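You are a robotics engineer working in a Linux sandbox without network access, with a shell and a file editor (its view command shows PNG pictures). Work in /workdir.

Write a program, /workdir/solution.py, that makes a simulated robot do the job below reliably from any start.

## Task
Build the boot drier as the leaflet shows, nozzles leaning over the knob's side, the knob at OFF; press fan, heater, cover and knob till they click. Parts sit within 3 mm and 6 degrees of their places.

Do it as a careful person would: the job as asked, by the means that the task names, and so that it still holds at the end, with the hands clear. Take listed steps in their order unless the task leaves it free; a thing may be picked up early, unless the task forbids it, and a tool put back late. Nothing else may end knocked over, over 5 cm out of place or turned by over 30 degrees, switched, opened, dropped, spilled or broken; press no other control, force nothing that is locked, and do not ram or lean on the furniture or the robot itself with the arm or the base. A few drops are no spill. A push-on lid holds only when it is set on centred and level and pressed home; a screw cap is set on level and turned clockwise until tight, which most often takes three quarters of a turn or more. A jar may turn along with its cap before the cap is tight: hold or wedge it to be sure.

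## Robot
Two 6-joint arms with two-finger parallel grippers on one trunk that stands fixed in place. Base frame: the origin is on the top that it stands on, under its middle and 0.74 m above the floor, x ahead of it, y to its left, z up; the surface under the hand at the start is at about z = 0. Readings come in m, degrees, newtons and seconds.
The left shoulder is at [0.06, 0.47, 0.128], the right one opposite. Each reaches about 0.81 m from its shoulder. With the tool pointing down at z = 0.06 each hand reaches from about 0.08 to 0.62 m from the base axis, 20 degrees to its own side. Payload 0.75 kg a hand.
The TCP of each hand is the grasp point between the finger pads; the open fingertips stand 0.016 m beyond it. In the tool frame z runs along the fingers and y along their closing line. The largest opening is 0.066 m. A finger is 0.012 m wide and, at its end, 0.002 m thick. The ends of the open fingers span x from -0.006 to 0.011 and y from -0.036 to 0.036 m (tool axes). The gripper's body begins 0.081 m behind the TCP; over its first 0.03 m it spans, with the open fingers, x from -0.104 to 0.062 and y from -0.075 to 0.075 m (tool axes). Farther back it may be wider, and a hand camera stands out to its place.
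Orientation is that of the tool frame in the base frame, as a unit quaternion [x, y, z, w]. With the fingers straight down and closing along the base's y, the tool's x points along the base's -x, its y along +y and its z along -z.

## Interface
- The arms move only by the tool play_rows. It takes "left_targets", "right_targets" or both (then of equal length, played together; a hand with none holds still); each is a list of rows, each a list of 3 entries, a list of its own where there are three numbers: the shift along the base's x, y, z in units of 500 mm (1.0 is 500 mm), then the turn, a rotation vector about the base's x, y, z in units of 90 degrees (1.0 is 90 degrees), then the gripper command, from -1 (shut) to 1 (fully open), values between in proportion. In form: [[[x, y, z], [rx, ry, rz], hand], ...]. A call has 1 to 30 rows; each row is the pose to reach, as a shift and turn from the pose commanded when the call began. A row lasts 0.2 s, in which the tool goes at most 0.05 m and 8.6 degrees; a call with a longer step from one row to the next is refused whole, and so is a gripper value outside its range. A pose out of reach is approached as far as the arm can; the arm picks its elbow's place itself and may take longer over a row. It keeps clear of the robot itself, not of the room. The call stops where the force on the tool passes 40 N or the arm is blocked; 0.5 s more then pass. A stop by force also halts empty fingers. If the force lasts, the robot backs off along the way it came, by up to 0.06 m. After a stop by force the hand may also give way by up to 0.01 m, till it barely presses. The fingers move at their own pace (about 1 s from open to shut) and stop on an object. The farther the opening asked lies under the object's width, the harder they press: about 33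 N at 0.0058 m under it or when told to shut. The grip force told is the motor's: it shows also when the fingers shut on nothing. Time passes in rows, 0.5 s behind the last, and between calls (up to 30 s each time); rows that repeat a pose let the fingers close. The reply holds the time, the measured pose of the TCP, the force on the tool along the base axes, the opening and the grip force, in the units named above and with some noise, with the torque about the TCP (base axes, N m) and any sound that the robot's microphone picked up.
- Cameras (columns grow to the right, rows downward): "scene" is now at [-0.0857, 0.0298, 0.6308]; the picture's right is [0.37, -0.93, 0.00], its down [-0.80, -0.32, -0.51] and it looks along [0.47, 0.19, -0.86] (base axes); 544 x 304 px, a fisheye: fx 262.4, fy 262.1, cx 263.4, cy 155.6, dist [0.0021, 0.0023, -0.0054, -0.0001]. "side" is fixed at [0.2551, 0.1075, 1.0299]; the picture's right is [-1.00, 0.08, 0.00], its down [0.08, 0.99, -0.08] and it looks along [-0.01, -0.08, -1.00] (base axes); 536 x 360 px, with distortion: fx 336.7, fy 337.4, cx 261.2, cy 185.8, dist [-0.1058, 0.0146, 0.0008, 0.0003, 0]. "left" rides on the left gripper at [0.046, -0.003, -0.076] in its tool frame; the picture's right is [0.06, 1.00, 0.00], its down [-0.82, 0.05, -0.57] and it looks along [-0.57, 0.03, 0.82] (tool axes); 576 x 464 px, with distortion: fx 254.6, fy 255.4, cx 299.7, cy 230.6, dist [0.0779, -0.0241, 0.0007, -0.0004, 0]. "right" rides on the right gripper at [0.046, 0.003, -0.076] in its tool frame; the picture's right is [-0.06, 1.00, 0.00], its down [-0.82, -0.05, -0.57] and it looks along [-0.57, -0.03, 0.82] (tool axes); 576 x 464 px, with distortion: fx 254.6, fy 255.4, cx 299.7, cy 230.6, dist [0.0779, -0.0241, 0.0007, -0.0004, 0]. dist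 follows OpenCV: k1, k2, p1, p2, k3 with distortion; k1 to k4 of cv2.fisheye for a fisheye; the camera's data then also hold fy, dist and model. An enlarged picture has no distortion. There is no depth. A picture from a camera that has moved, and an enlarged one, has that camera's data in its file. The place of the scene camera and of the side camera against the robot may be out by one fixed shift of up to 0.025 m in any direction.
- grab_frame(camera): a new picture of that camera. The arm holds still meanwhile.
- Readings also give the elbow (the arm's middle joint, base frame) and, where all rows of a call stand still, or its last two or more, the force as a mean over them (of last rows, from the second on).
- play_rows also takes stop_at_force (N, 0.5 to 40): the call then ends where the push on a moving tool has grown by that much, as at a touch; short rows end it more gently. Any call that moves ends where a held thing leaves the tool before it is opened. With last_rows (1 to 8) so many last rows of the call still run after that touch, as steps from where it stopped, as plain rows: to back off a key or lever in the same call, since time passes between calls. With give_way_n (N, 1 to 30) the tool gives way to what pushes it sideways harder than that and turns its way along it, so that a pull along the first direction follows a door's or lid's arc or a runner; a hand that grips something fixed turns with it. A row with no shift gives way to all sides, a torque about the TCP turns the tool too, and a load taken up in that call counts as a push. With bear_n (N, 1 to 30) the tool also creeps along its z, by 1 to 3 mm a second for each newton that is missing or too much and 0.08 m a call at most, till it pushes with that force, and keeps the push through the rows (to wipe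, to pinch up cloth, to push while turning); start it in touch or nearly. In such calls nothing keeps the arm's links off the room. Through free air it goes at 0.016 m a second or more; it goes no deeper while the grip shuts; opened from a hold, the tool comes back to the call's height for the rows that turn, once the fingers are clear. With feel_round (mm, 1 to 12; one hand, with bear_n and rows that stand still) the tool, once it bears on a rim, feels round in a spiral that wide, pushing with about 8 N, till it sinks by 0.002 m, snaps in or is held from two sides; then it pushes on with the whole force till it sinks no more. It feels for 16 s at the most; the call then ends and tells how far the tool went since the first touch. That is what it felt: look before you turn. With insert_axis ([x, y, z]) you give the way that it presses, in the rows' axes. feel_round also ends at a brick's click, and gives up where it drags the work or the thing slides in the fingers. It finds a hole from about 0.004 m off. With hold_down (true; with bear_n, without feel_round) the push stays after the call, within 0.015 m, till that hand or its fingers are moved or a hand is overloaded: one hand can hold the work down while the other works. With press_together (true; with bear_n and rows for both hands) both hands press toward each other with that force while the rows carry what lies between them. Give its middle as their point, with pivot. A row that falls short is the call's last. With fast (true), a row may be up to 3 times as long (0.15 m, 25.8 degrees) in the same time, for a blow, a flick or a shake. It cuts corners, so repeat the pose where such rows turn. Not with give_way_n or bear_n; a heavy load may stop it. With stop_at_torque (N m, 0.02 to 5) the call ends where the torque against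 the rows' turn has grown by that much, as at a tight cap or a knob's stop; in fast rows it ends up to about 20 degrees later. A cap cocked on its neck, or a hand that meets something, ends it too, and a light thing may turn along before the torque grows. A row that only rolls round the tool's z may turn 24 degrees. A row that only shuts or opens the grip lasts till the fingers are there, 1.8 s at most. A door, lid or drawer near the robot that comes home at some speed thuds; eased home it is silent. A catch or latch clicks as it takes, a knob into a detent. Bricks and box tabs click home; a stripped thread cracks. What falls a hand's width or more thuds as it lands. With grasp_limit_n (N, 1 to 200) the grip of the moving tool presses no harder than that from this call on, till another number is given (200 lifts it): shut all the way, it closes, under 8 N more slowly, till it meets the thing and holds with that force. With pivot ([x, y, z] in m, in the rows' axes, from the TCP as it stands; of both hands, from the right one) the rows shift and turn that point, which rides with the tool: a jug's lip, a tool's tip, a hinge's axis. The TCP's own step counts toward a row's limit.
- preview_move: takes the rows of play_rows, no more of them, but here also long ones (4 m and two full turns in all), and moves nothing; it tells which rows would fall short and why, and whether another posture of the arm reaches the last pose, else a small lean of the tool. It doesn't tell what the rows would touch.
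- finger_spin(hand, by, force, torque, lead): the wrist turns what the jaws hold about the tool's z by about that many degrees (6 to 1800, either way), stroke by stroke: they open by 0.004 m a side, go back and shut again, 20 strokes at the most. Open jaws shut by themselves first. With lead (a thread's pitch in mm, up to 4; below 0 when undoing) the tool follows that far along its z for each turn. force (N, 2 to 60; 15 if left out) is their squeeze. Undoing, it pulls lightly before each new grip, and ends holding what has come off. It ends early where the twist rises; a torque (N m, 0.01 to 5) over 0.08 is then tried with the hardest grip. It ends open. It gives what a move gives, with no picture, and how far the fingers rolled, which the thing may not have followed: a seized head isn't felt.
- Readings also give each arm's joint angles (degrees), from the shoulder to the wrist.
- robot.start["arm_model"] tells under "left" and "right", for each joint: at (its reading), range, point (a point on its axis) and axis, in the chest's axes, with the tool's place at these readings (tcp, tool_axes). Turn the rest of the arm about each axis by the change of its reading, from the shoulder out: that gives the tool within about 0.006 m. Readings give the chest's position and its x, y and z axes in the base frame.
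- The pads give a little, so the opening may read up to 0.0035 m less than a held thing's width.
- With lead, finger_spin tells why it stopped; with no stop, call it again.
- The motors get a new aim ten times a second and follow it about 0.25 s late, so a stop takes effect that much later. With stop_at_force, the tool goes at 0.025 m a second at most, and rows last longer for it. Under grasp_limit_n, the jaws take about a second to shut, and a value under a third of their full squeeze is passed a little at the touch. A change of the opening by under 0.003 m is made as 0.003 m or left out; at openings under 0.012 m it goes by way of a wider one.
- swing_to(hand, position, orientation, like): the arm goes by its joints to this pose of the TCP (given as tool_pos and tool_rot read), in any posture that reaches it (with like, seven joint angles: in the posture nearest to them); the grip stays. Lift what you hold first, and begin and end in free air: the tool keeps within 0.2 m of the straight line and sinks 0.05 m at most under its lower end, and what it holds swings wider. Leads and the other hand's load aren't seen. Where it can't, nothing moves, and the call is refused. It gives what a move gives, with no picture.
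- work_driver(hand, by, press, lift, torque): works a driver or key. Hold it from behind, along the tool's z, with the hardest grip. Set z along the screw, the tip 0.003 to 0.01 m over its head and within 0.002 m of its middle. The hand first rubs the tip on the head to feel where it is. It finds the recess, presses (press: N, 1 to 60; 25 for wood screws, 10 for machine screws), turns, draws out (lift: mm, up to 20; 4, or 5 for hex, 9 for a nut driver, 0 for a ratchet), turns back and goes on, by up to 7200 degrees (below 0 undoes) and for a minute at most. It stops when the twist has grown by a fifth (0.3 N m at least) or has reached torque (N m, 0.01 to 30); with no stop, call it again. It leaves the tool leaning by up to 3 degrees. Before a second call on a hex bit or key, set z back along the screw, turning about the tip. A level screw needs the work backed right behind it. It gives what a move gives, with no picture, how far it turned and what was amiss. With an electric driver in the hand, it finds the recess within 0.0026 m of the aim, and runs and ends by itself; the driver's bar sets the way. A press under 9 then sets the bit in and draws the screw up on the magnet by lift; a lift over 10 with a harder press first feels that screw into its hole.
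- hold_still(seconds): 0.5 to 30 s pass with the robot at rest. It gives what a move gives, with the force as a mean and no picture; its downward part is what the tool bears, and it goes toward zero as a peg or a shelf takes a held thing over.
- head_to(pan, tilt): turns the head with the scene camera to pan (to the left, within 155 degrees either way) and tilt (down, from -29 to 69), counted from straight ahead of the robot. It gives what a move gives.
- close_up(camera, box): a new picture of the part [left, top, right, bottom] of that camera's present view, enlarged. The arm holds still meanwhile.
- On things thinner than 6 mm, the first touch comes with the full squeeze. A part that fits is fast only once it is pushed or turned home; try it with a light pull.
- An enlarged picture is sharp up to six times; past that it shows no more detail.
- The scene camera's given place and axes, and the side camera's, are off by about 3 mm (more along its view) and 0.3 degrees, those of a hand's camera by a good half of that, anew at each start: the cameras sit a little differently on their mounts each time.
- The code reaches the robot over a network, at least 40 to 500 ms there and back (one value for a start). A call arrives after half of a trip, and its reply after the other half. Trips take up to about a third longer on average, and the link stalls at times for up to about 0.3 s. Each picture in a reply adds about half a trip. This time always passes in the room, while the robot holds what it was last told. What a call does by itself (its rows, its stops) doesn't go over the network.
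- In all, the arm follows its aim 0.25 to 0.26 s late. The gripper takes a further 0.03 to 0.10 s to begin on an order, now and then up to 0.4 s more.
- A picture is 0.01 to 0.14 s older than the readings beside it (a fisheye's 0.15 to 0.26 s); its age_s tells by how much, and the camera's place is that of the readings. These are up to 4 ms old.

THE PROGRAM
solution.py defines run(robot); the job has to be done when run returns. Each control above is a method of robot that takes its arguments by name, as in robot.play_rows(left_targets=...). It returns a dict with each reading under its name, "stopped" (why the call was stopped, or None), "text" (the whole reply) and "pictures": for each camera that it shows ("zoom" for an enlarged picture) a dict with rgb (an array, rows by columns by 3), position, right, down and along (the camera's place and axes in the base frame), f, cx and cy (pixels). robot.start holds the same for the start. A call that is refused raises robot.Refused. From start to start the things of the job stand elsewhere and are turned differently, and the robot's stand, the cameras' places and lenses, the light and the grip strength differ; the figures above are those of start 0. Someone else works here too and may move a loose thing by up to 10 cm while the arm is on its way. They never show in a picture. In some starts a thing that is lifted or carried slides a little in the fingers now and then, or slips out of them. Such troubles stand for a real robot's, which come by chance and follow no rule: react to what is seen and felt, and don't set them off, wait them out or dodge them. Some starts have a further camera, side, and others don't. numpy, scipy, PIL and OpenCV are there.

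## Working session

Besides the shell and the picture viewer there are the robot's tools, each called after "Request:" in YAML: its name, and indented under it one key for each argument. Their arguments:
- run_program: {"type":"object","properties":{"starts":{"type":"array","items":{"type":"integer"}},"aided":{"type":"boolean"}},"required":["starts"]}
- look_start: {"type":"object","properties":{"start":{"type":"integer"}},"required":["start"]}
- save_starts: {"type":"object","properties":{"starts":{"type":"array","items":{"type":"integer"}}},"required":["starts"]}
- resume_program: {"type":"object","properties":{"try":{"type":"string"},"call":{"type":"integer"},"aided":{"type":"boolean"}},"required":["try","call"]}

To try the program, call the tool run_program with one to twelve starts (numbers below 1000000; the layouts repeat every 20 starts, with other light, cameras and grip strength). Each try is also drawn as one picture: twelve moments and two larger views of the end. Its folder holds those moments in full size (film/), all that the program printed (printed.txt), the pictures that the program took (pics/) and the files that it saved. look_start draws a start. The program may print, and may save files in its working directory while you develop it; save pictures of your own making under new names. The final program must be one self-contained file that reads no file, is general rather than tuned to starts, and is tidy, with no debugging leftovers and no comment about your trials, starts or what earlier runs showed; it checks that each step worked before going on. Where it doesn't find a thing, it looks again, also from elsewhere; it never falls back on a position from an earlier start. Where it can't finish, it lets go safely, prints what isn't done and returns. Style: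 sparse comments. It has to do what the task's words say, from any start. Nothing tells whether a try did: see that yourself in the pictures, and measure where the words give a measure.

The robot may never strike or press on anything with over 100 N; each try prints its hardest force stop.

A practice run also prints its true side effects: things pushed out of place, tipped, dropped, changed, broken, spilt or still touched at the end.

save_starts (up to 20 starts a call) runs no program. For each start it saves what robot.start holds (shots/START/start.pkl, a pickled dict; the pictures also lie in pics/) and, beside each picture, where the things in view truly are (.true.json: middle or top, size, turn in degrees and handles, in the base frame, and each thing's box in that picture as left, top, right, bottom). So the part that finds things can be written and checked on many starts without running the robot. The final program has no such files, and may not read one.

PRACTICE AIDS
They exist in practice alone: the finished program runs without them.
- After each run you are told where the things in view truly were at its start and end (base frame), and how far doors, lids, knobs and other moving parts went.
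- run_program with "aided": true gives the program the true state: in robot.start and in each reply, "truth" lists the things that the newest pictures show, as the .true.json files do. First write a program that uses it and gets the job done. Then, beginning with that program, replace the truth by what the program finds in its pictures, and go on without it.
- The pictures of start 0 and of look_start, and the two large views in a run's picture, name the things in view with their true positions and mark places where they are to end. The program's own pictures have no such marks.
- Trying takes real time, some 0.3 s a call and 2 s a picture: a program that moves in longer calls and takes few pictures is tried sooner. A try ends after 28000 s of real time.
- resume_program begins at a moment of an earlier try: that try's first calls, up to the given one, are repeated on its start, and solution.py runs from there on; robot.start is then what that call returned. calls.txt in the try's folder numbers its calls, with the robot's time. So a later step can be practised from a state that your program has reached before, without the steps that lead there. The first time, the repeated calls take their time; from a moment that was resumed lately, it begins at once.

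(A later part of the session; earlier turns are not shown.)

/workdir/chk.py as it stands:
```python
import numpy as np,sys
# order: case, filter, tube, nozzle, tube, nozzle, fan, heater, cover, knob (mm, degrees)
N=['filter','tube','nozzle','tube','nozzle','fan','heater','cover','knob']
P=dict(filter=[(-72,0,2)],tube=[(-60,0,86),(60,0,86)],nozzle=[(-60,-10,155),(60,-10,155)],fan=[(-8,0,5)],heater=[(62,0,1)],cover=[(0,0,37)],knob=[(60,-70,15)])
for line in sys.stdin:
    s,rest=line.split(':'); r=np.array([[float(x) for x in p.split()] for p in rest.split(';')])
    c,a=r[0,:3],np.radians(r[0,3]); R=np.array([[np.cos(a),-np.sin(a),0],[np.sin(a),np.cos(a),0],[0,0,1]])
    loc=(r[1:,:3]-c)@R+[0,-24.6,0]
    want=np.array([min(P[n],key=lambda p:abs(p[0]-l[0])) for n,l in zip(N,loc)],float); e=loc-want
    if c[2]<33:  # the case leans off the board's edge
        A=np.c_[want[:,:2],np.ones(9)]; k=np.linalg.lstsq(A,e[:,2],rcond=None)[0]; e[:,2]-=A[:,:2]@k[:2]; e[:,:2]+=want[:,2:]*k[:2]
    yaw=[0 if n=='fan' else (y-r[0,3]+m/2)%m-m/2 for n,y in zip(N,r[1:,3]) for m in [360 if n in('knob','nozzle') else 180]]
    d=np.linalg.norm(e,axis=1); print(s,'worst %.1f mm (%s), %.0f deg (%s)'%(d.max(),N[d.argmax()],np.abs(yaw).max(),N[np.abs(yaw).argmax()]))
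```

Request:
run_program:
  starts: [7000,7002,7003,7004,7005,7006,7011,7013,7016,7017]

```text
start 7000: the program ran to its end; ended at 1364 s after 697 calls; force stops 0; side effects: none; picture: runs/037_start7000/film.png
truly, at the start (base frame, m): drier case middle [0.269, 0.042, 0.034], turned 23.0 degrees; air filter middle [0.41, 0.19, 0.024], turned -90.0 degrees; air tube middle [0.446, -0.273, 0.061], turned 100.0 degrees; toe nozzle middle [0.455, 0.272, 0.04], turned 17.0 degrees; air tube middle [0.374, -0.266, 0.061], turned -155.0 degrees; toe nozzle middle [0.234, -0.273, 0.04], turned -96.0 degrees; fan wheel middle [0.231, 0.214, 0.021], turned 120.0 degrees; heater block middle [0.378, 0.248, 0.015], turned -178.0 degrees; drier cover middle [0.34, -0.165, 0.022], turned 0.0 degrees; timer knob middle [0.305, 0.273, 0.015], turned -54.0 degrees; drier kit board middle [0.34, 0.025, 0.008], turned -90.0 degrees; drier leaflet middle [0.613, 0.127, 0.133], turned -94.0 degrees
truly, at the end (base frame, m): drier case middle [0.269, 0.042, 0.034], turned 23.0 degrees; air filter middle [0.194, 0.038, 0.036], turned -157.0 degrees; air tube middle [0.316, 0.088, 0.12], turned -157.0 degrees; toe nozzle middle [0.319, 0.079, 0.189], turned 22.0 degrees; air tube middle [0.204, 0.042, 0.12], turned 23.0 degrees; toe nozzle middle [0.208, 0.033, 0.189], turned 23.0 degrees; fan wheel middle [0.252, 0.062, 0.039], turned -157.0 degrees; heater block middle [0.317, 0.089, 0.035], turned 22.0 degrees; drier cover middle [0.26, 0.065, 0.071], turned 23.0 degrees; timer knob middle [0.342, 0.023, 0.049], turned 23.0 degrees
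The boot drier is built.

start 7002: the program ran to its end; ended at 1136 s after 598 calls; force stops 0; side effects: none; picture: runs/037_start7002/film.png
truly, at the start (base frame, m): drier case middle [0.287, 0.061, 0.034], turned 171.0 degrees; air filter middle [0.41, 0.19, 0.024], turned -90.0 degrees; air tube middle [0.438, -0.265, 0.061], turned -80.0 degrees; toe nozzle middle [0.428, 0.335, 0.04], turned -108.0 degrees; air tube middle [0.341, -0.256, 0.061], turned -46.0 degrees; toe nozzle middle [0.194, -0.275, 0.039], turned 167.0 degrees; fan wheel middle [0.255, 0.212, 0.021], turned 28.0 degrees; heater block middle [0.423, 0.253, 0.015], turned 175.0 degrees; drier cover middle [0.34, -0.165, 0.022], turned 0.0 degrees; timer knob middle [0.23, 0.332, 0.015], turned 45.0 degrees; drier kit board middle [0.34, 0.025, 0.008], turned -90.0 degrees; drier leaflet middle [0.6, 0.069, 0.133], turned -92.0 degrees
truly, at the end (base frame, m): drier case middle [0.287, 0.061, 0.034], turned 171.0 degrees; air filter middle [0.354, 0.026, 0.036], turned 171.0 degrees; air tube middle [0.224, 0.046, 0.12], turned -9.0 degrees; toe nozzle middle [0.343, 0.038, 0.189], turned 171.0 degrees; air tube middle [0.342, 0.028, 0.12], turned -9.0 degrees; toe nozzle middle [0.225, 0.057, 0.189], turned 171.0 degrees; fan wheel middle [0.291, 0.036, 0.039], turned -129.0 degrees; heater block middle [0.222, 0.047, 0.035], turned 171.0 degrees; drier cover middle [0.283, 0.037, 0.071], turned 171.0 degrees; timer knob middle [0.235, 0.116, 0.049], turned 170.0 degrees
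The boot drier is built.

start 7003: the program ran to its end; ended at 968 s after 607 calls; force stops 0; side effects: none; picture: runs/037_start7003/film.png
truly, at the start (base frame, m): drier case middle [0.313, 0.078, 0.034], turned -178.0 degrees; air filter middle [0.41, 0.19, 0.024], turned -90.0 degrees; air tube middle [0.274, -0.281, 0.061], turned 111.0 degrees; toe nozzle middle [0.413, 0.329, 0.04], turned 95.0 degrees; air tube middle [0.45, -0.27, 0.061], turned 120.0 degrees; toe nozzle middle [0.19, -0.274, 0.038], turned 157.0 degrees; fan wheel middle [0.248, 0.221, 0.021], turned 116.0 degrees; heater block middle [0.41, 0.25, 0.023], turned -90.0 degrees; drier cover middle [0.34, -0.165, 0.022], turned 0.0 degrees; timer knob middle [0.325, 0.286, 0.015], turned 118.0 degrees; drier kit board middle [0.34, 0.025, 0.008], turned -90.0 degrees; drier leaflet middle [0.6, 0.073, 0.133], turned -90.0 degrees
truly, at the end (base frame, m): drier case middle [0.313, 0.077, 0.034], turned -178.0 degrees; air filter middle [0.385, 0.055, 0.036], turned -178.0 degrees; air tube middle [0.254, 0.05, 0.12], turned -178.0 degrees; toe nozzle middle [0.373, 0.065, 0.189], turned -179.0 degrees; air tube middle [0.374, 0.054, 0.12], turned -179.0 degrees; toe nozzle middle [0.254, 0.06, 0.189], turned -178.0 degrees; fan wheel middle [0.322, 0.052, 0.039], turned -28.0 degrees; heater block middle [0.252, 0.05, 0.035], turned 2.0 degrees; drier cover middle [0.314, 0.052, 0.071], turned 1.0 degrees; timer knob middle [0.252, 0.12, 0.049], turned -179.0 degrees
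The boot drier is built.

start 7004: the program ran to its end; ended at 945 s after 625 calls; force stops 0; side effects: none; picture: runs/037_start7004/film.png
truly, at the start (base frame, m): drier case middle [0.267, 0.033, 0.032], turned -1.0 degrees; air filter middle [0.41, 0.24, 0.024], turned -90.0 degrees; air tube middle [0.43, -0.23, 0.061], turned -90.0 degrees; toe nozzle middle [0.352, 0.351, 0.04], turned -99.0 degrees; air tube middle [0.324, -0.217, 0.061], turned 70.0 degrees; toe nozzle middle [0.26, -0.23, 0.04], turned -90.0 degrees; fan wheel middle [0.262, 0.299, 0.021], turned -141.0 degrees; heater block middle [0.41, 0.3, 0.023], turned -90.0 degrees; drier cover middle [0.34, -0.115, 0.022], turned 0.0 degrees; timer knob middle [0.248, 0.185, 0.015], turned 61.0 degrees; drier kit board middle [0.34, 0.075, 0.008], turned -90.0 degrees; drier leaflet middle [0.596, 0.069, 0.133], turned -91.0 degrees
truly, at the end (base frame, m): drier case middle [0.267, 0.032, 0.032], turned -1.0 degrees; air filter middle [0.195, 0.058, 0.034], turned 179.0 degrees; air tube middle [0.326, 0.056, 0.12], turned -1.0 degrees; toe nozzle middle [0.325, 0.046, 0.189], turned -1.0 degrees; air tube middle [0.206, 0.058, 0.118], turned 179.0 degrees; toe nozzle middle [0.204, 0.048, 0.187], turned -1.0 degrees; fan wheel middle [0.259, 0.056, 0.037], turned 90.0 degrees; heater block middle [0.329, 0.056, 0.035], turned 179.0 degrees; drier cover middle [0.267, 0.056, 0.07], turned 179.0 degrees; timer knob middle [0.326, -0.014, 0.049], turned 0.0 degrees
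The boot drier is built.

start 7005: the program ran to its end; ended at 1176 s after 699 calls; force stops 0; side effects: none; picture: runs/037_start7005/film.png
truly, at the start (base frame, m): drier case middle [0.27, -0.026, 0.034], turned -15.0 degrees; air filter middle [0.36, 0.14, 0.024], turned -90.0 degrees; air tube middle [0.399, -0.327, 0.061], turned -18.0 degrees; toe nozzle middle [0.388, 0.212, 0.04], turned -3.0 degrees; air tube middle [0.287, -0.321, 0.061], turned -19.0 degrees; toe nozzle middle [0.182, -0.323, 0.04], turned 105.0 degrees; fan wheel middle [0.208, 0.178, 0.021], turned 19.0 degrees; heater block middle [0.206, 0.255, 0.015], turned -165.0 degrees; drier cover middle [0.29, -0.215, 0.022], turned 0.0 degrees; timer knob middle [0.293, 0.219, 0.015], turned 161.0 degrees; drier kit board middle [0.29, -0.025, 0.008], turned -90.0 degrees; drier leaflet middle [0.557, 0.065, 0.133], turned -95.0 degrees
truly, at the end (base frame, m): drier case middle [0.269, -0.026, 0.034], turned -15.0 degrees; air filter middle [0.206, 0.017, 0.036], turned -15.0 degrees; air tube middle [0.333, -0.018, 0.12], turned -15.0 degrees; toe nozzle middle [0.214, 0.004, 0.189], turned -15.0 degrees; air tube middle [0.217, 0.013, 0.12], turned -15.0 degrees; toe nozzle middle [0.33, -0.028, 0.189], turned -15.0 degrees; fan wheel middle [0.268, 0.0, 0.039], turned 75.0 degrees; heater block middle [0.336, -0.018, 0.035], turned -15.0 degrees; drier cover middle [0.276, -0.002, 0.071], turned -15.0 degrees; timer knob middle [0.315, -0.085, 0.049], turned -14.0 degrees
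The boot drier is built.

start 7006: the program ran to its end; ended at 1434 s after 725 calls; force stops 0; side effects: none; picture: runs/037_start7006/film.png
truly, at the start (base frame, m): drier case middle [0.32, 0.025, 0.034], turned -90.0 degrees; air filter middle [0.41, 0.19, 0.024], turned -90.0 degrees; air tube middle [0.43, -0.28, 0.061], turned -90.0 degrees; toe nozzle middle [0.295, 0.327, 0.04], turned -89.0 degrees; air tube middle [0.367, -0.266, 0.061], turned 123.0 degrees; toe nozzle middle [0.223, -0.26, 0.04], turned 32.0 degrees; fan wheel middle [0.273, 0.191, 0.021], turned -24.0 degrees; heater block middle [0.426, 0.248, 0.015], turned -176.0 degrees; drier cover middle [0.38, -0.155, 0.022], turned 5.0 degrees; timer knob middle [0.22, 0.27, 0.015], turned -65.0 degrees; drier kit board middle [0.34, 0.025, 0.008], turned -90.0 degrees; drier leaflet middle [0.615, -0.001, 0.133], turned -89.0 degrees
truly, at the end (base frame, m): drier case middle [0.32, 0.023, 0.034], turned -90.0 degrees; air filter middle [0.344, 0.096, 0.036], turned 90.0 degrees; air tube middle [0.344, -0.037, 0.12], turned -90.0 degrees; toe nozzle middle [0.334, 0.084, 0.189], turned -90.0 degrees; air tube middle [0.344, 0.083, 0.12], turned -90.0 degrees; toe nozzle middle [0.334, -0.037, 0.189], turned -90.0 degrees; fan wheel middle [0.344, 0.031, 0.039], turned -151.0 degrees; heater block middle [0.344, -0.039, 0.035], turned -90.0 degrees; drier cover middle [0.344, 0.023, 0.071], turned -90.0 degrees; timer knob middle [0.274, -0.036, 0.049], turned -91.0 degrees
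Trouble: stopped in row 9 (left hand): the held thing left the tool; the commanded pose is now the measured one
Trouble: stopped in row 7 (right hand): the held thing left the tool; the commanded pose is now the measured one
The boot drier is built.

start 7011: the program ran to its end; ended at 1183 s after 676 calls; force stops 0; side effects: none; picture: runs/037_start7011/film.png
truly, at the start (base frame, m): drier case middle [0.22, 0.038, 0.034], turned -59.0 degrees; air filter middle [0.41, 0.19, 0.024], turned -90.0 degrees; air tube middle [0.43, -0.28, 0.061], turned -90.0 degrees; toe nozzle middle [0.394, 0.317, 0.04], turned -123.0 degrees; air tube middle [0.365, -0.242, 0.061], turned 11.0 degrees; toe nozzle middle [0.26, -0.28, 0.04], turned -90.0 degrees; fan wheel middle [0.201, 0.245, 0.02], turned -38.0 degrees; heater block middle [0.395, 0.253, 0.015], turned -179.0 degrees; drier cover middle [0.34, -0.165, 0.022], turned 0.0 degrees; timer knob middle [0.294, 0.285, 0.015], turned 17.0 degrees; drier kit board middle [0.34, 0.025, 0.008], turned -90.0 degrees; drier leaflet middle [0.609, -0.058, 0.133], turned -92.0 degrees
truly, at the end (base frame, m): drier case middle [0.222, 0.039, 0.034], turned -59.0 degrees; air filter middle [0.206, 0.114, 0.036], turned -59.0 degrees; air tube middle [0.274, 0.0, 0.12], turned -59.0 degrees; toe nozzle middle [0.203, 0.098, 0.189], turned -59.0 degrees; air tube middle [0.211, 0.103, 0.12], turned 121.0 degrees; toe nozzle middle [0.265, -0.006, 0.189], turned -59.0 degrees; fan wheel middle [0.239, 0.058, 0.039], turned 31.0 degrees; heater block middle [0.275, -0.002, 0.035], turned -59.0 degrees; drier cover middle [0.243, 0.051, 0.071], turned -59.0 degrees; timer knob middle [0.214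, -0.036, 0.049], turned -59.0 degrees
The boot drier is built.

start 7013: the program ran to its end; ended at 1094 s after 697 calls; force stops 0; side effects: none; picture: runs/037_start7013/film.png
truly, at the start (base frame, m): drier case middle [0.271, -0.025, 0.034], turned -90.0 degrees; air filter middle [0.36, 0.14, 0.024], turned -90.0 degrees; air tube middle [0.348, -0.303, 0.061], turned -45.0 degrees; toe nozzle middle [0.341, 0.277, 0.04], turned 135.0 degrees; air tube middle [0.274, -0.3, 0.061], turned -10.0 degrees; toe nozzle middle [0.178, -0.314, 0.04], turned 85.0 degrees; fan wheel middle [0.167, 0.155, 0.021], turned -5.0 degrees; heater block middle [0.272, 0.126, 0.015], turned -173.0 degrees; drier cover middle [0.29, -0.215, 0.022], turned 0.0 degrees; timer knob middle [0.148, 0.272, 0.014], turned 126.0 degrees; drier kit board middle [0.29, -0.025, 0.008], turned -90.0 degrees; drier leaflet middle [0.541, -0.003, 0.133], turned -89.0 degrees
truly, at the end (base frame, m): drier case middle [0.271, -0.025, 0.034], turned -90.0 degrees; air filter middle [0.294, 0.048, 0.036], turned -90.0 degrees; air tube middle [0.296, -0.084, 0.12], turned -90.0 degrees; toe nozzle middle [0.284, 0.036, 0.189], turned -90.0 degrees; air tube middle [0.294, 0.035, 0.12], turned -90.0 degrees; toe nozzle middle [0.285, -0.084, 0.189], turned -90.0 degrees; fan wheel middle [0.295, -0.017, 0.039], turned -150.0 degrees; heater block middle [0.295, -0.087, 0.035], turned 90.0 degrees; drier cover middle [0.295, -0.025, 0.071], turned 90.0 degrees; timer knob middle [0.225, -0.085, 0.049], turned -90.0 degrees
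The boot drier is built.

start 7016: the program ran to its end; ended at 1187 s after 734 calls; force stops 0; side effects: none; picture: runs/037_start7016/film.png
truly, at the start (base frame, m): drier case middle [0.228, 0.021, 0.032], turned -158.0 degrees; air filter middle [0.41, 0.19, 0.024], turned -90.0 degrees; air tube middle [0.43, -0.28, 0.061], turned -90.0 degrees; toe nozzle middle [0.405, 0.32, 0.04], turned -90.0 degrees; air tube middle [0.355, -0.28, 0.061], turned -90.0 degrees; toe nozzle middle [0.189, -0.282, 0.038], turned -4.0 degrees; fan wheel middle [0.238, 0.329, 0.021], turned 34.0 degrees; heater block middle [0.215, 0.24, 0.015], turned 168.0 degrees; drier cover middle [0.34, -0.165, 0.022], turned 0.0 degrees; timer knob middle [0.349, 0.262, 0.015], turned -115.0 degrees; drier kit board middle [0.34, 0.025, 0.008], turned -90.0 degrees; drier leaflet middle [0.605, 0.019, 0.133], turned -91.0 degrees
truly, at the end (base frame, m): drier case middle [0.228, 0.021, 0.032], turned -157.0 degrees; air filter middle [0.303, 0.027, 0.036], turned -157.0 degrees; air tube middle [0.179, -0.025, 0.118], turned 23.0 degrees; toe nozzle middle [0.285, 0.031, 0.189], turned -157.0 degrees; air tube middle [0.29, 0.022, 0.12], turned 23.0 degrees; toe nozzle middle [0.173, -0.016, 0.186], turned -157.0 degrees; fan wheel middle [0.245, 0.001, 0.038], turned 112.0 degrees; heater block middle [0.18, -0.026, 0.032], turned -157.0 degrees; drier cover middle [0.236, -0.002, 0.07], turned -157.0 degrees; timer knob middle [0.155, 0.04, 0.046], turned -158.0 degrees
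Trouble: the nozzle isn't where it was
The boot drier is built.

start 7017: the program ran to its end; ended at 1190 s after 802 calls; force stops 0; side effects: none; picture: runs/037_start7017/film.png
truly, at the start (base frame, m): drier case middle [0.311, 0.101, 0.034], turned -168.0 degrees; air filter middle [0.41, 0.24, 0.024], turned -90.0 degrees; air tube middle [0.43, -0.23, 0.061], turned -90.0 degrees; toe nozzle middle [0.376, 0.368, 0.04], turned -29.0 degrees; air tube middle [0.33, -0.199, 0.061], turned 136.0 degrees; toe nozzle middle [0.26, -0.23, 0.04], turned -90.0 degrees; fan wheel middle [0.207, 0.27, 0.021], turned -59.0 degrees; heater block middle [0.453, 0.303, 0.015], turned -10.0 degrees; drier cover middle [0.341, -0.072, 0.022], turned 171.0 degrees; timer knob middle [0.303, 0.33, 0.015], turned 172.0 degrees; drier kit board middle [0.34, 0.075, 0.008], turned -90.0 degrees; drier leaflet middle [0.612, 0.107, 0.133], turned -94.0 degrees
truly, at the end (base frame, m): drier case middle [0.31, 0.101, 0.034], turned -168.0 degrees; air filter middle [0.386, 0.093, 0.036], turned -168.0 degrees; air tube middle [0.257, 0.065, 0.12], turned -168.0 degrees; toe nozzle middle [0.254, 0.074, 0.189], turned -168.0 degrees; air tube middle [0.374, 0.09, 0.12], turned -168.0 degrees; toe nozzle middle [0.371, 0.1, 0.189], turned -167.0 degrees; fan wheel middle [0.323, 0.079, 0.039], turned 12.0 degrees; heater block middle [0.255, 0.064, 0.035], turned 12.0 degrees; drier cover middle [0.315, 0.077, 0.071], turned -168.0 degrees; timer knob middle [0.242, 0.133, 0.049], turned -168.0 degrees
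Trouble: the nozzle isn't where it was
Trouble: stopped in row 7 (left hand): the held thing left the tool; the commanded pose is now the measured one
The boot drier is built.
```

```bash
cd /workdir && python3 chk.py <<'E' | tee chk_037.txt
7000:269 42 34 23;194 38 36 -157;316 88 120 -157;319 79 189 22;204 42 120 23;208 33 189 23;252 62 39 -157;317 89 35 22;260 65 71 23;342 23 49 23
7002:287 61 34 171;354 26 36 171;224 46 120 -9;343 38 189 171;342 28 120 -9;225 57 189 171;291 36 39 -129;222 47 35 171;283 37 71 171;235 116 49 170
7003:313 77 34 -178;385 55 36 -178;254 50 120 -178;373 65 189 -179;374 54 120 -179;254 60 189 -178;322 52 39 -28;252 50 35 2;314 52 71 1;252 120 49 -179
7004:267 32 32 -1;195 58 34 179;326 56 120 -1;325 46 189 -1;206 58 118 179;204 48 187 -1;259 56 37 90;329 56 35 179;267 56 70 179;326 -14 49 0
7005:269 -26 34 -15;206 17 36 -15;333 -18 120 -15;214 4 189 -15;217 13 120 -15;330 -28 189 -15;268 0 39 75;336 -18 35 -15;276 -2 71 -15;315 -85 49 -14
7006:320 23 34 -90;344 96 36 90;344 -37 120 -90;334 84 189 -90;344 83 120 -90;334 -37 189 -90;344 31 39 -151;344 -39 35 -90;344 23 71 -90;274 -36 49 -91
7011:222 39 34 -59;206 114 36 -59;274 0 120 -59;203 98 189 -59;211 103 120 121;265 -6 189 -59;239 58 39 31;275 -2 35 -59;243 51 71 -59;214 -36 49 -59
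7013:271 -25 34 -90;294 48 36 -90;296 -84 120 -90;284 36 189 -90;294 35 120 -90;285 -84 189 -90;295 -17 39 -150;295 -87 35 90;295 -25 71 90;225 -85 49 -90
7016:228 21 32 -157;303 27 36 -157;179 -25 118 23;285 31 189 -157;290 22 120 23;173 -16 186 -157;245 1 38 112;180 -26 32 -157;236 -2 70 -157;155 40 46 -158
7017:310 101 34 -168;386 93 36 -168;257 65 120 -168;254 74 189 -168;374 90 120 -168;371 100 189 -167;323 79 39 12;255 64 35 12;315 77 71 -168;242 133 49 -168
E
cmp solution.py final_037.py && echo unchanged
```

```text
7000 worst 1.7 mm (filter), 1 deg (nozzle)
7002 worst 1.3 mm (nozzle), 1 deg (knob)
7003 worst 0.8 mm (filter), 1 deg (nozzle)
7004 worst 1.2 mm (filter), 1 deg (knob)
7005 worst 0.9 mm (nozzle), 1 deg (knob)
7006 worst 1.2 mm (knob), 1 deg (knob)
7011 worst 1.2 mm (tube), 0 deg (filter)
7013 worst 1.9 mm (filter), 0 deg (filter)
7016 worst 2.1 mm (nozzle), 1 deg (knob)
7017 worst 1.2 mm (filter), 1 deg (nozzle)
unchanged
```

Request:
run_program:
  starts: [7001,7007,7008,7009,7010,7012,7014,7015,7018,7019]

```text
start 7001: the program ran to its end; ended at 1424 s after 724 calls; force stops 0; side effects: none; picture: runs/038_start7001/film.png
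truly, at the start (base frame, m): drier case middle [0.32, 0.025, 0.034], turned -90.0 degrees; air filter middle [0.41, 0.19, 0.024], turned -90.0 degrees; air tube middle [0.447, -0.257, 0.061], turned 94.0 degrees; toe nozzle middle [0.371, 0.307, 0.04], turned 78.0 degrees; air tube middle [0.208, -0.04, 0.061], turned -78.0 degrees; toe nozzle middle [0.296, -0.273, 0.04], turned 74.0 degrees; fan wheel middle [0.318, 0.195, 0.021], turned 149.0 degrees; heater block middle [0.269, 0.298, 0.015], turned -180.0 degrees; drier cover middle [0.34, -0.165, 0.022], turned 0.0 degrees; timer knob middle [0.195, 0.311, 0.013], turned -142.0 degrees; drier kit board middle [0.34, 0.025, 0.008], turned -90.0 degrees; drier leaflet middle [0.603, 0.022, 0.133], turned -92.0 degrees
truly, at the end (base frame, m): drier case middle [0.32, 0.025, 0.034], turned -90.0 degrees; air filter middle [0.344, 0.098, 0.036], turned 90.0 degrees; air tube middle [0.345, -0.035, 0.12], turned 90.0 degrees; toe nozzle middle [0.334, 0.086, 0.189], turned -90.0 degrees; air tube middle [0.345, 0.085, 0.12], turned -90.0 degrees; toe nozzle middle [0.334, -0.035, 0.189], turned -91.0 degrees; fan wheel middle [0.345, 0.033, 0.039], turned 0.0 degrees; heater block middle [0.345, -0.037, 0.035], turned 90.0 degrees; drier cover middle [0.345, 0.025, 0.071], turned -90.0 degrees; timer knob middle [0.275, -0.035, 0.049], turned -91.0 degrees
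Trouble: the heater isn't where it was
The boot drier is built.

start 7007: the program ran to its end; ended at 1125 s after 671 calls; force stops 0; side effects: none; picture: runs/038_start7007/film.png
truly, at the start (base frame, m): drier case middle [0.269, 0.081, 0.032], turned -170.0 degrees; air filter middle [0.41, 0.19, 0.024], turned -90.0 degrees; air tube middle [0.357, -0.256, 0.061], turned 117.0 degrees; toe nozzle middle [0.366, 0.32, 0.04], turned 25.0 degrees; air tube middle [0.137, -0.157, 0.018], turned -10.0 degrees; toe nozzle middle [0.26, -0.28, 0.04], turned -90.0 degrees; fan wheel middle [0.285, 0.22, 0.021], turned -90.0 degrees; heater block middle [0.41, 0.25, 0.023], turned -90.0 degrees; drier cover middle [0.355, -0.105, 0.022], turned 175.0 degrees; timer knob middle [0.211, 0.22, 0.015], turned 79.0 degrees; drier kit board middle [0.34, 0.025, 0.008], turned -90.0 degrees; drier leaflet middle [0.617, -0.048, 0.133], turned -89.0 degrees
truly, at the end (base frame, m): drier case middle [0.269, 0.081, 0.032], turned -170.0 degrees; air filter middle [0.343, 0.069, 0.036], turned -170.0 degrees; air tube middle [0.331, 0.067, 0.12], turned -170.0 degrees; toe nozzle middle [0.328, 0.077, 0.189], turned -170.0 degrees; air tube middle [0.212, 0.046, 0.118], turned -171.0 degrees; toe nozzle middle [0.209, 0.056, 0.187], turned -171.0 degrees; fan wheel middle [0.281, 0.058, 0.038], turned 130.0 degrees; heater block middle [0.212, 0.046, 0.033], turned -170.0 degrees; drier cover middle [0.272, 0.057, 0.07], turned -170.0 degrees; timer knob middle [0.202, 0.115, 0.047], turned -171.0 degrees
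The boot drier is built.

start 7008: the program ran to its end; ended at 1055 s after 697 calls; force stops 0; side effects: none; picture: runs/038_start7008/film.png
truly, at the start (base frame, m): drier case middle [0.253, 0.03, 0.032], turned 4.0 degrees; air filter middle [0.41, 0.19, 0.024], turned -90.0 degrees; air tube middle [0.395, -0.256, 0.061], turned 90.0 degrees; toe nozzle middle [0.441, 0.318, 0.04], turned -35.0 degrees; air tube middle [0.339, -0.282, 0.061], turned 57.0 degrees; toe nozzle middle [0.212, -0.253, 0.04], turned -80.0 degrees; fan wheel middle [0.193, 0.318, 0.019], turned 118.0 degrees; heater block middle [0.281, 0.226, 0.015], turned -176.0 degrees; drier cover middle [0.34, -0.165, 0.022], turned 0.0 degrees; timer knob middle [0.329, 0.317, 0.015], turned 95.0 degrees; drier kit board middle [0.34, 0.025, 0.008], turned -90.0 degrees; drier leaflet middle [0.611, 0.072, 0.133], turned -86.0 degrees
truly, at the end (base frame, m): drier case middle [0.253, 0.028, 0.032], turned 3.0 degrees; air filter middle [0.179, 0.049, 0.034], turned -177.0 degrees; air tube middle [0.31, 0.056, 0.12], turned -177.0 degrees; toe nozzle middle [0.309, 0.047, 0.189], turned 3.0 degrees; air tube middle [0.191, 0.049, 0.118], turned -177.0 degrees; toe nozzle middle [0.19, 0.039, 0.187], turned 3.0 degrees; fan wheel middle [0.243, 0.052, 0.037], turned 153.0 degrees; heater block middle [0.313, 0.056, 0.035], turned 3.0 degrees; drier cover middle [0.251, 0.053, 0.07], turned 3.0 degrees; timer knob middle [0.315, -0.014, 0.049], turned 5.0 degrees
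The boot drier is built.

start 7009: the program ran to its end; ended at 1232 s after 706 calls; force stops 0; side effects: none; picture: runs/038_start7009/film.png
truly, at the start (base frame, m): drier case middle [0.32, 0.025, 0.034], turned -90.0 degrees; air filter middle [0.41, 0.19, 0.024], turned -90.0 degrees; air tube middle [0.387, -0.274, 0.061], turned -109.0 degrees; toe nozzle middle [0.44, 0.31, 0.04], turned -63.0 degrees; air tube middle [0.324, -0.278, 0.061], turned -55.0 degrees; toe nozzle middle [0.194, -0.283, 0.038], turned 9.0 degrees; fan wheel middle [0.334, 0.262, 0.021], turned 172.0 degrees; heater block middle [0.198, 0.131, 0.014], turned -180.0 degrees; drier cover middle [0.34, -0.165, 0.022], turned 0.0 degrees; timer knob middle [0.304, 0.328, 0.015], turned 0.0 degrees; drier kit board middle [0.34, 0.025, 0.008], turned -90.0 degrees; drier leaflet middle [0.595, 0.113, 0.133], turned -90.0 degrees
truly, at the end (base frame, m): drier case middle [0.32, 0.025, 0.034], turned -90.0 degrees; air filter middle [0.344, 0.097, 0.036], turned 90.0 degrees; air tube middle [0.345, 0.085, 0.12], turned 89.0 degrees; toe nozzle middle [0.334, 0.084, 0.189], turned -91.0 degrees; air tube middle [0.344, -0.036, 0.12], turned 90.0 degrees; toe nozzle middle [0.333, -0.036, 0.189], turned -92.0 degrees; fan wheel middle [0.344, 0.032, 0.039], turned 29.0 degrees; heater block middle [0.344, -0.038, 0.035], turned -90.0 degrees; drier cover middle [0.344, 0.024, 0.071], turned -90.0 degrees; timer knob middle [0.274, -0.035, 0.049], turned -91.0 degrees
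The boot drier is built.

start 7010: the program ran to its end; ended at 1028 s after 682 calls; force stops 0; side effects: none; picture: runs/038_start7010/film.png
truly, at the start (base frame, m): drier case middle [0.32, 0.025, 0.034], turned -90.0 degrees; air filter middle [0.41, 0.19, 0.024], turned -90.0 degrees; air tube middle [0.254, -0.285, 0.061], turned 5.0 degrees; toe nozzle middle [0.339, 0.326, 0.04], turned 27.0 degrees; air tube middle [0.132, -0.203, 0.014], turned -69.0 degrees; toe nozzle middle [0.164, -0.016, 0.018], turned -60.0 degrees; fan wheel middle [0.314, 0.249, 0.021], turned -179.0 degrees; heater block middle [0.41, 0.25, 0.023], turned -90.0 degrees; drier cover middle [0.34, -0.165, 0.022], turned 0.0 degrees; timer knob middle [0.223, 0.286, 0.015], turned 27.0 degrees; drier kit board middle [0.34, 0.025, 0.008], turned -90.0 degrees; drier leaflet middle [0.618, 0.048, 0.133], turned -90.0 degrees
truly, at the end (base frame, m): drier case middle [0.32, 0.024, 0.034], turned -90.0 degrees; air filter middle [0.344, 0.097, 0.036], turned 90.0 degrees; air tube middle [0.344, 0.084, 0.12], turned -90.0 degrees; toe nozzle middle [0.334, 0.085, 0.189], turned -90.0 degrees; air tube middle [0.344, -0.036, 0.12], turned -90.0 degrees; toe nozzle middle [0.334, -0.035, 0.189], turned -90.0 degrees; fan wheel middle [0.345, 0.032, 0.039], turned 150.0 degrees; heater block middle [0.344, -0.038, 0.035], turned -90.0 degrees; drier cover middle [0.345, 0.024, 0.071], turned -90.0 degrees; timer knob middle [0.274, -0.036, 0.049], turned -91.0 degrees
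The boot drier is built.

start 7012: the program ran to its end; ended at 1171 s after 707 calls; force stops 0; side effects: none; picture: runs/038_start7012/film.png
truly, at the start (base frame, m): drier case middle [0.311, 0.043, 0.034], turned 130.0 degrees; air filter middle [0.41, 0.19, 0.024], turned -90.0 degrees; air tube middle [0.383, -0.257, 0.061], turned 81.0 degrees; toe nozzle middle [0.379, 0.326, 0.04], turned -48.0 degrees; air tube middle [0.327, -0.272, 0.061], turned 33.0 degrees; toe nozzle middle [0.253, -0.255, 0.04], turned -172.0 degrees; fan wheel middle [0.243, 0.222, 0.021], turned 97.0 degrees; heater block middle [0.344, 0.246, 0.015], turned 178.0 degrees; drier cover middle [0.34, -0.165, 0.022], turned 0.0 degrees; timer knob middle [0.199, 0.287, 0.014], turned -135.0 degrees; drier kit board middle [0.34, 0.025, 0.008], turned -90.0 degrees; drier leaflet middle [0.612, -0.037, 0.133], turned -93.0 degrees
truly, at the end (base frame, m): drier case middle [0.311, 0.042, 0.034], turned 130.0 degrees; air filter middle [0.338, -0.028, 0.036], turned 130.0 degrees; air tube middle [0.33, -0.019, 0.12], turned -50.0 degrees; toe nozzle middle [0.261, 0.078, 0.189], turned 130.0 degrees; air tube middle [0.253, 0.072, 0.12], turned 130.0 degrees; toe nozzle middle [0.338, -0.013, 0.189], turned 130.0 degrees; fan wheel middle [0.297, 0.021, 0.039], turned -170.0 degrees; heater block middle [0.252, 0.074, 0.035], turned -50.0 degrees; drier cover middle [0.292, 0.027, 0.071], turned -50.0 degrees; timer knob middle [0.307, 0.118, 0.049], turned 130.0 degrees
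The boot drier is built.

start 7014: the program ran to its end; ended at 1333 s after 655 calls; force stops 0; side effects: none; picture: runs/038_start7014/film.png
truly, at the start (base frame, m): drier case middle [0.271, -0.025, 0.034], turned -90.0 degrees; air filter middle [0.36, 0.14, 0.024], turned -90.0 degrees; air tube middle [0.395, -0.291, 0.061], turned 169.0 degrees; toe nozzle middle [0.341, 0.277, 0.04], turned 50.0 degrees; air tube middle [0.087, -0.078, 0.014], turned 78.0 degrees; toe nozzle middle [0.18, -0.3, 0.04], turned 87.0 degrees; fan wheel middle [0.189, 0.174, 0.021], turned -10.0 degrees; heater block middle [0.401, 0.208, 0.015], turned -24.0 degrees; drier cover middle [0.29, -0.215, 0.022], turned 0.0 degrees; timer knob middle [0.262, 0.12, 0.015], turned 160.0 degrees; drier kit board middle [0.29, -0.025, 0.008], turned -90.0 degrees; drier leaflet middle [0.559, -0.052, 0.133], turned -92.0 degrees
truly, at the end (base frame, m): drier case middle [0.27, -0.025, 0.034], turned -91.0 degrees; air filter middle [0.295, 0.047, 0.036], turned -90.0 degrees; air tube middle [0.295, 0.034, 0.12], turned -90.0 degrees; toe nozzle middle [0.285, 0.033, 0.189], turned -90.0 degrees; air tube middle [0.294, -0.085, 0.12], turned 89.0 degrees; toe nozzle middle [0.284, -0.085, 0.189], turned -91.0 degrees; fan wheel middle [0.294, -0.018, 0.039], turned -151.0 degrees; heater block middle [0.294, -0.088, 0.035], turned 90.0 degrees; drier cover middle [0.294, -0.026, 0.071], turned 90.0 degrees; timer knob middle [0.224, -0.085, 0.049], turned -90.0 degrees
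The boot drier is built.

start 7015: the program ran to its end; ended at 1076 s after 735 calls; force stops 0; side effects: none; picture: runs/038_start7015/film.png
truly, at the start (base frame, m): drier case middle [0.245, 0.054, 0.032], turned 175.0 degrees; air filter middle [0.41, 0.19, 0.024], turned -90.0 degrees; air tube middle [0.435, -0.256, 0.061], turned -175.0 degrees; toe nozzle middle [0.405, 0.32, 0.04], turned -90.0 degrees; air tube middle [0.294, -0.268, 0.061], turned 47.0 degrees; toe nozzle middle [0.207, -0.263, 0.04], turned -28.0 degrees; fan wheel middle [0.194, 0.278, 0.019], turned -83.0 degrees; heater block middle [0.302, 0.232, 0.015], turned 178.0 degrees; drier cover middle [0.37, -0.135, 0.022], turned -164.0 degrees; timer knob middle [0.249, 0.165, 0.015], turned 5.0 degrees; drier kit board middle [0.34, 0.025, 0.008], turned -90.0 degrees; drier leaflet middle [0.613, 0.026, 0.133], turned -87.0 degrees
truly, at the end (base frame, m): drier case middle [0.245, 0.054, 0.032], turned 175.0 degrees; air filter middle [0.314, 0.024, 0.035], turned -5.0 degrees; air tube middle [0.181, 0.035, 0.118], turned 175.0 degrees; toe nozzle middle [0.18, 0.046, 0.187], turned 175.0 degrees; air tube middle [0.301, 0.024, 0.12], turned 175.0 degrees; toe nozzle middle [0.3, 0.034, 0.189], turned 175.0 degrees; fan wheel middle [0.251, 0.029, 0.037], turned 175.0 degrees; heater block middle [0.181, 0.034, 0.033], turned 176.0 degrees; drier cover middle [0.242, 0.029, 0.07], turned -5.0 degrees; timer knob middle [0.188, 0.104, 0.047], turned 177.0 degrees
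The boot drier is built.

start 7018: the program ran to its end; ended at 1085 s after 671 calls; force stops 0; side effects: none; picture: runs/038_start7018/film.png
truly, at the start (base frame, m): drier case middle [0.32, 0.075, 0.034], turned -90.0 degrees; air filter middle [0.41, 0.24, 0.024], turned -90.0 degrees; air tube middle [0.315, -0.226, 0.061], turned -84.0 degrees; toe nozzle middle [0.405, 0.37, 0.04], turned -90.0 degrees; air tube middle [0.207, 0.013, 0.061], turned -24.0 degrees; toe nozzle middle [0.225, -0.217, 0.04], turned -172.0 degrees; fan wheel middle [0.293, 0.326, 0.021], turned -111.0 degrees; heater block middle [0.231, 0.214, 0.015], turned 178.0 degrees; drier cover middle [0.34, -0.115, 0.022], turned 0.0 degrees; timer knob middle [0.209, 0.336, 0.015], turned -66.0 degrees; drier kit board middle [0.34, 0.075, 0.008], turned -90.0 degrees; drier leaflet middle [0.602, 0.113, 0.133], turned -89.0 degrees
truly, at the end (base frame, m): drier case middle [0.32, 0.074, 0.034], turned -90.0 degrees; air filter middle [0.344, 0.146, 0.036], turned 90.0 degrees; air tube middle [0.344, 0.014, 0.12], turned -90.0 degrees; toe nozzle middle [0.334, 0.135, 0.189], turned -90.0 degrees; air tube middle [0.345, 0.134, 0.12], turned 90.0 degrees; toe nozzle middle [0.333, 0.013, 0.189], turned -90.0 degrees; fan wheel middle [0.345, 0.082, 0.039], turned -60.0 degrees; heater block middle [0.344, 0.012, 0.035], turned 90.0 degrees; drier cover middle [0.344, 0.074, 0.071], turned 90.0 degrees; timer knob middle [0.274, 0.015, 0.049], turned -92.0 degrees
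The boot drier is built.

start 7019: the program ran to its end; ended at 1269 s after 689 calls; force stops 0; side effects: none; picture: runs/038_start7019/film.png
truly, at the start (base frame, m): drier case middle [0.265, 0.018, 0.034], turned -24.0 degrees; air filter middle [0.41, 0.19, 0.024], turned -90.0 degrees; air tube middle [0.405, -0.272, 0.061], turned -30.0 degrees; toe nozzle middle [0.428, 0.279, 0.04], turned 56.0 degrees; air tube middle [0.144, -0.259, 0.018], turned 17.0 degrees; toe nozzle middle [0.293, -0.269, 0.04], turned -33.0 degrees; fan wheel middle [0.317, 0.186, 0.021], turned -118.0 degrees; heater block middle [0.214, 0.251, 0.015], turned 177.0 degrees; drier cover middle [0.34, -0.165, 0.022], turned 0.0 degrees; timer knob middle [0.339, 0.296, 0.015], turned 18.0 degrees; drier kit board middle [0.34, 0.025, 0.008], turned -90.0 degrees; drier leaflet middle [0.607, 0.113, 0.133], turned -87.0 degrees
truly, at the end (base frame, m): drier case middle [0.266, 0.018, 0.034], turned -24.0 degrees; air filter middle [0.21, 0.07, 0.036], turned 156.0 degrees; air tube middle [0.221, 0.064, 0.12], turned -24.0 degrees; toe nozzle middle [0.217, 0.054, 0.189], turned -24.0 degrees; air tube middle [0.33, 0.015, 0.12], turned -24.0 degrees; toe nozzle middle [0.325, 0.006, 0.189], turned -24.0 degrees; fan wheel middle [0.268, 0.043, 0.039], turned -114.0 degrees; heater block middle [0.332, 0.015, 0.035], turned 156.0 degrees; drier cover middle [0.276, 0.04, 0.071], turned -24.0 degrees; timer knob middle [0.302, -0.048, 0.049], turned -24.0 degrees
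The boot drier is built.
```

```bash
cd /workdir && cmp solution.py final_037.py && echo same && python3 -m py_compile solution.py && wc -l solution.py && python3 chk.py <<E
7001:320 25 34 -90;344 98 36 90;345 -35 120 90;334 86 189 -90;345 85 120 -90;334 -35 189 -91;345 33 39 0;345 -37 35 90;345 25 71 -90;275 -35 49 -91
7007:269 81 32 -170;343 69 36 -170;331 67 120 -170;328 77 189 -170;212 46 118 -171;209 56 187 -171;281 58 38 130;212 46 33 -170;272 57 70 -170;202 115 47 -171
7008:253 28 32 3;179 49 34 -177;310 56 120 -177;309 47 189 3;191 49 118 -177;190 39 187 3;243 52 37 153;313 56 35 3;251 53 70 3;315 -14 49 5
7009:320 25 34 -90;344 97 36 90;345 85 120 89;334 84 189 -91;344 -36 120 90;333 -36 189 -92;344 32 39 29;344 -38 35 -90;344 24 71 -90;274 -35 49 -91
7010:320 24 34 -90;344 97 36 90;344 84 120 -90;334 85 189 -90;344 -36 120 -90;334 -35 189 -90;345 32 39 150;344 -38 35 -90;345 24 71 -90;274 -36 49 -91
7012:311 42 34 130;338 -28 36 130;330 -19 120 -50;261 78 189 130;253 72 120 130;338 -13 189 130;297 21 39 -170;252 74 35 -50;292 27 71 -50;307 118 49 130
7014:270 -25 34 -91;295 47 36 -90;295 34 120 -90;285 33 189 -90;294 -85 120 89;284 -85 189 -91;294 -18 39 -151;294 -88 35 90;294 -26 71 90;224 -85 49 -90
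7015:245 54 32 175;314 24 35 -5;181 35 118 175;180 46 187 175;301 24 120 175;300 34 189 175;251 29 37 175;181 34 33 176;242 29 70 -5;188 104 47 177
7018:320 74 34 -90;344 146 36 90;344 14 120 -90;334 135 189 -90;345 134 120 90;333 13 189 -90;345 82 39 -60;344 12 35 90;344 74 71 90;274 15 49 -92
7019:266 18 34 -24;210 70 36 156;221 64 120 -24;217 54 189 -24;330 15 120 -24;325 6 189 -24;268 43 39 -114;332 15 35 156;276 40 71 -24;302 -48 49 -24
E
```

```text
same
1963 solution.py
7001 worst 1.2 mm (filter), 1 deg (nozzle)
7007 worst 1.5 mm (filter), 1 deg (tube)
7008 worst 1.6 mm (nozzle), 2 deg (knob)
7009 worst 1.9 mm (nozzle), 2 deg (nozzle)
7010 worst 1.2 mm (nozzle), 1 deg (knob)
7012 worst 1.1 mm (filter), 0 deg (filter)
7014 worst 1.9 mm (nozzle), 1 deg (filter)
7015 worst 2.5 mm (nozzle), 2 deg (knob)
7018 worst 1.9 mm (nozzle), 2 deg (knob)
7019 worst 2.0 mm (nozzle), 0 deg (filter)
```

```bash
cd /workdir && cat chk.py && grep -nE "open\(|pickle|truth|imwrite|\.save\(" solution.py | head; grep -c "#" solution.py
```

```text
import numpy as np,sys
# order: case, filter, tube, nozzle, tube, nozzle, fan, heater, cover, knob (mm, degrees)
N=['filter','tube','nozzle','tube','nozzle','fan','heater','cover','knob']
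P=dict(filter=[(-72,0,2)],tube=[(-60,0,86),(60,0,86)],nozzle=[(-60,-10,155),(60,-10,155)],fan=[(-8,0,5)],heater=[(62,0,1)],cover=[(0,0,37)],knob=[(60,-70,15)])
for line in sys.stdin:
    s,rest=line.split(':'); r=np.array([[float(x) for x in p.split()] for p in rest.split(';')])
    c,a=r[0,:3],np.radians(r[0,3]); R=np.array([[np.cos(a),-np.sin(a),0],[np.sin(a),np.cos(a),0],[0,0,1]])
    loc=(r[1:,:3]-c)@R+[0,-24.6,0]
    want=np.array([min(P[n],key=lambda p:abs(p[0]-l[0])) for n,l in zip(N,loc)],float); e=loc-want
    if c[2]<33:  # the case leans off the board's edge
        A=np.c_[want[:,:2],np.ones(9)]; k=np.linalg.lstsq(A,e[:,2],rcond=None)[0]; e[:,2]-=A[:,:2]@k[:2]; e[:,:2]+=want[:,2:]*k[:2]
    yaw=[0 if n=='fan' else (y-r[0,3]+m/2)%m-m/2 for n,y in zip(N,r[1:,3]) for m in [360 if n in('knob','nozzle') else 180]]
    d=np.linalg.norm(e,axis=1); print(s,'worst %.1f mm (%s), %.0f deg (%s)'%(d.max(),N[d.argmax()],np.abs(yaw).max(),N[np.abs(yaw).argmax()]))
17
```

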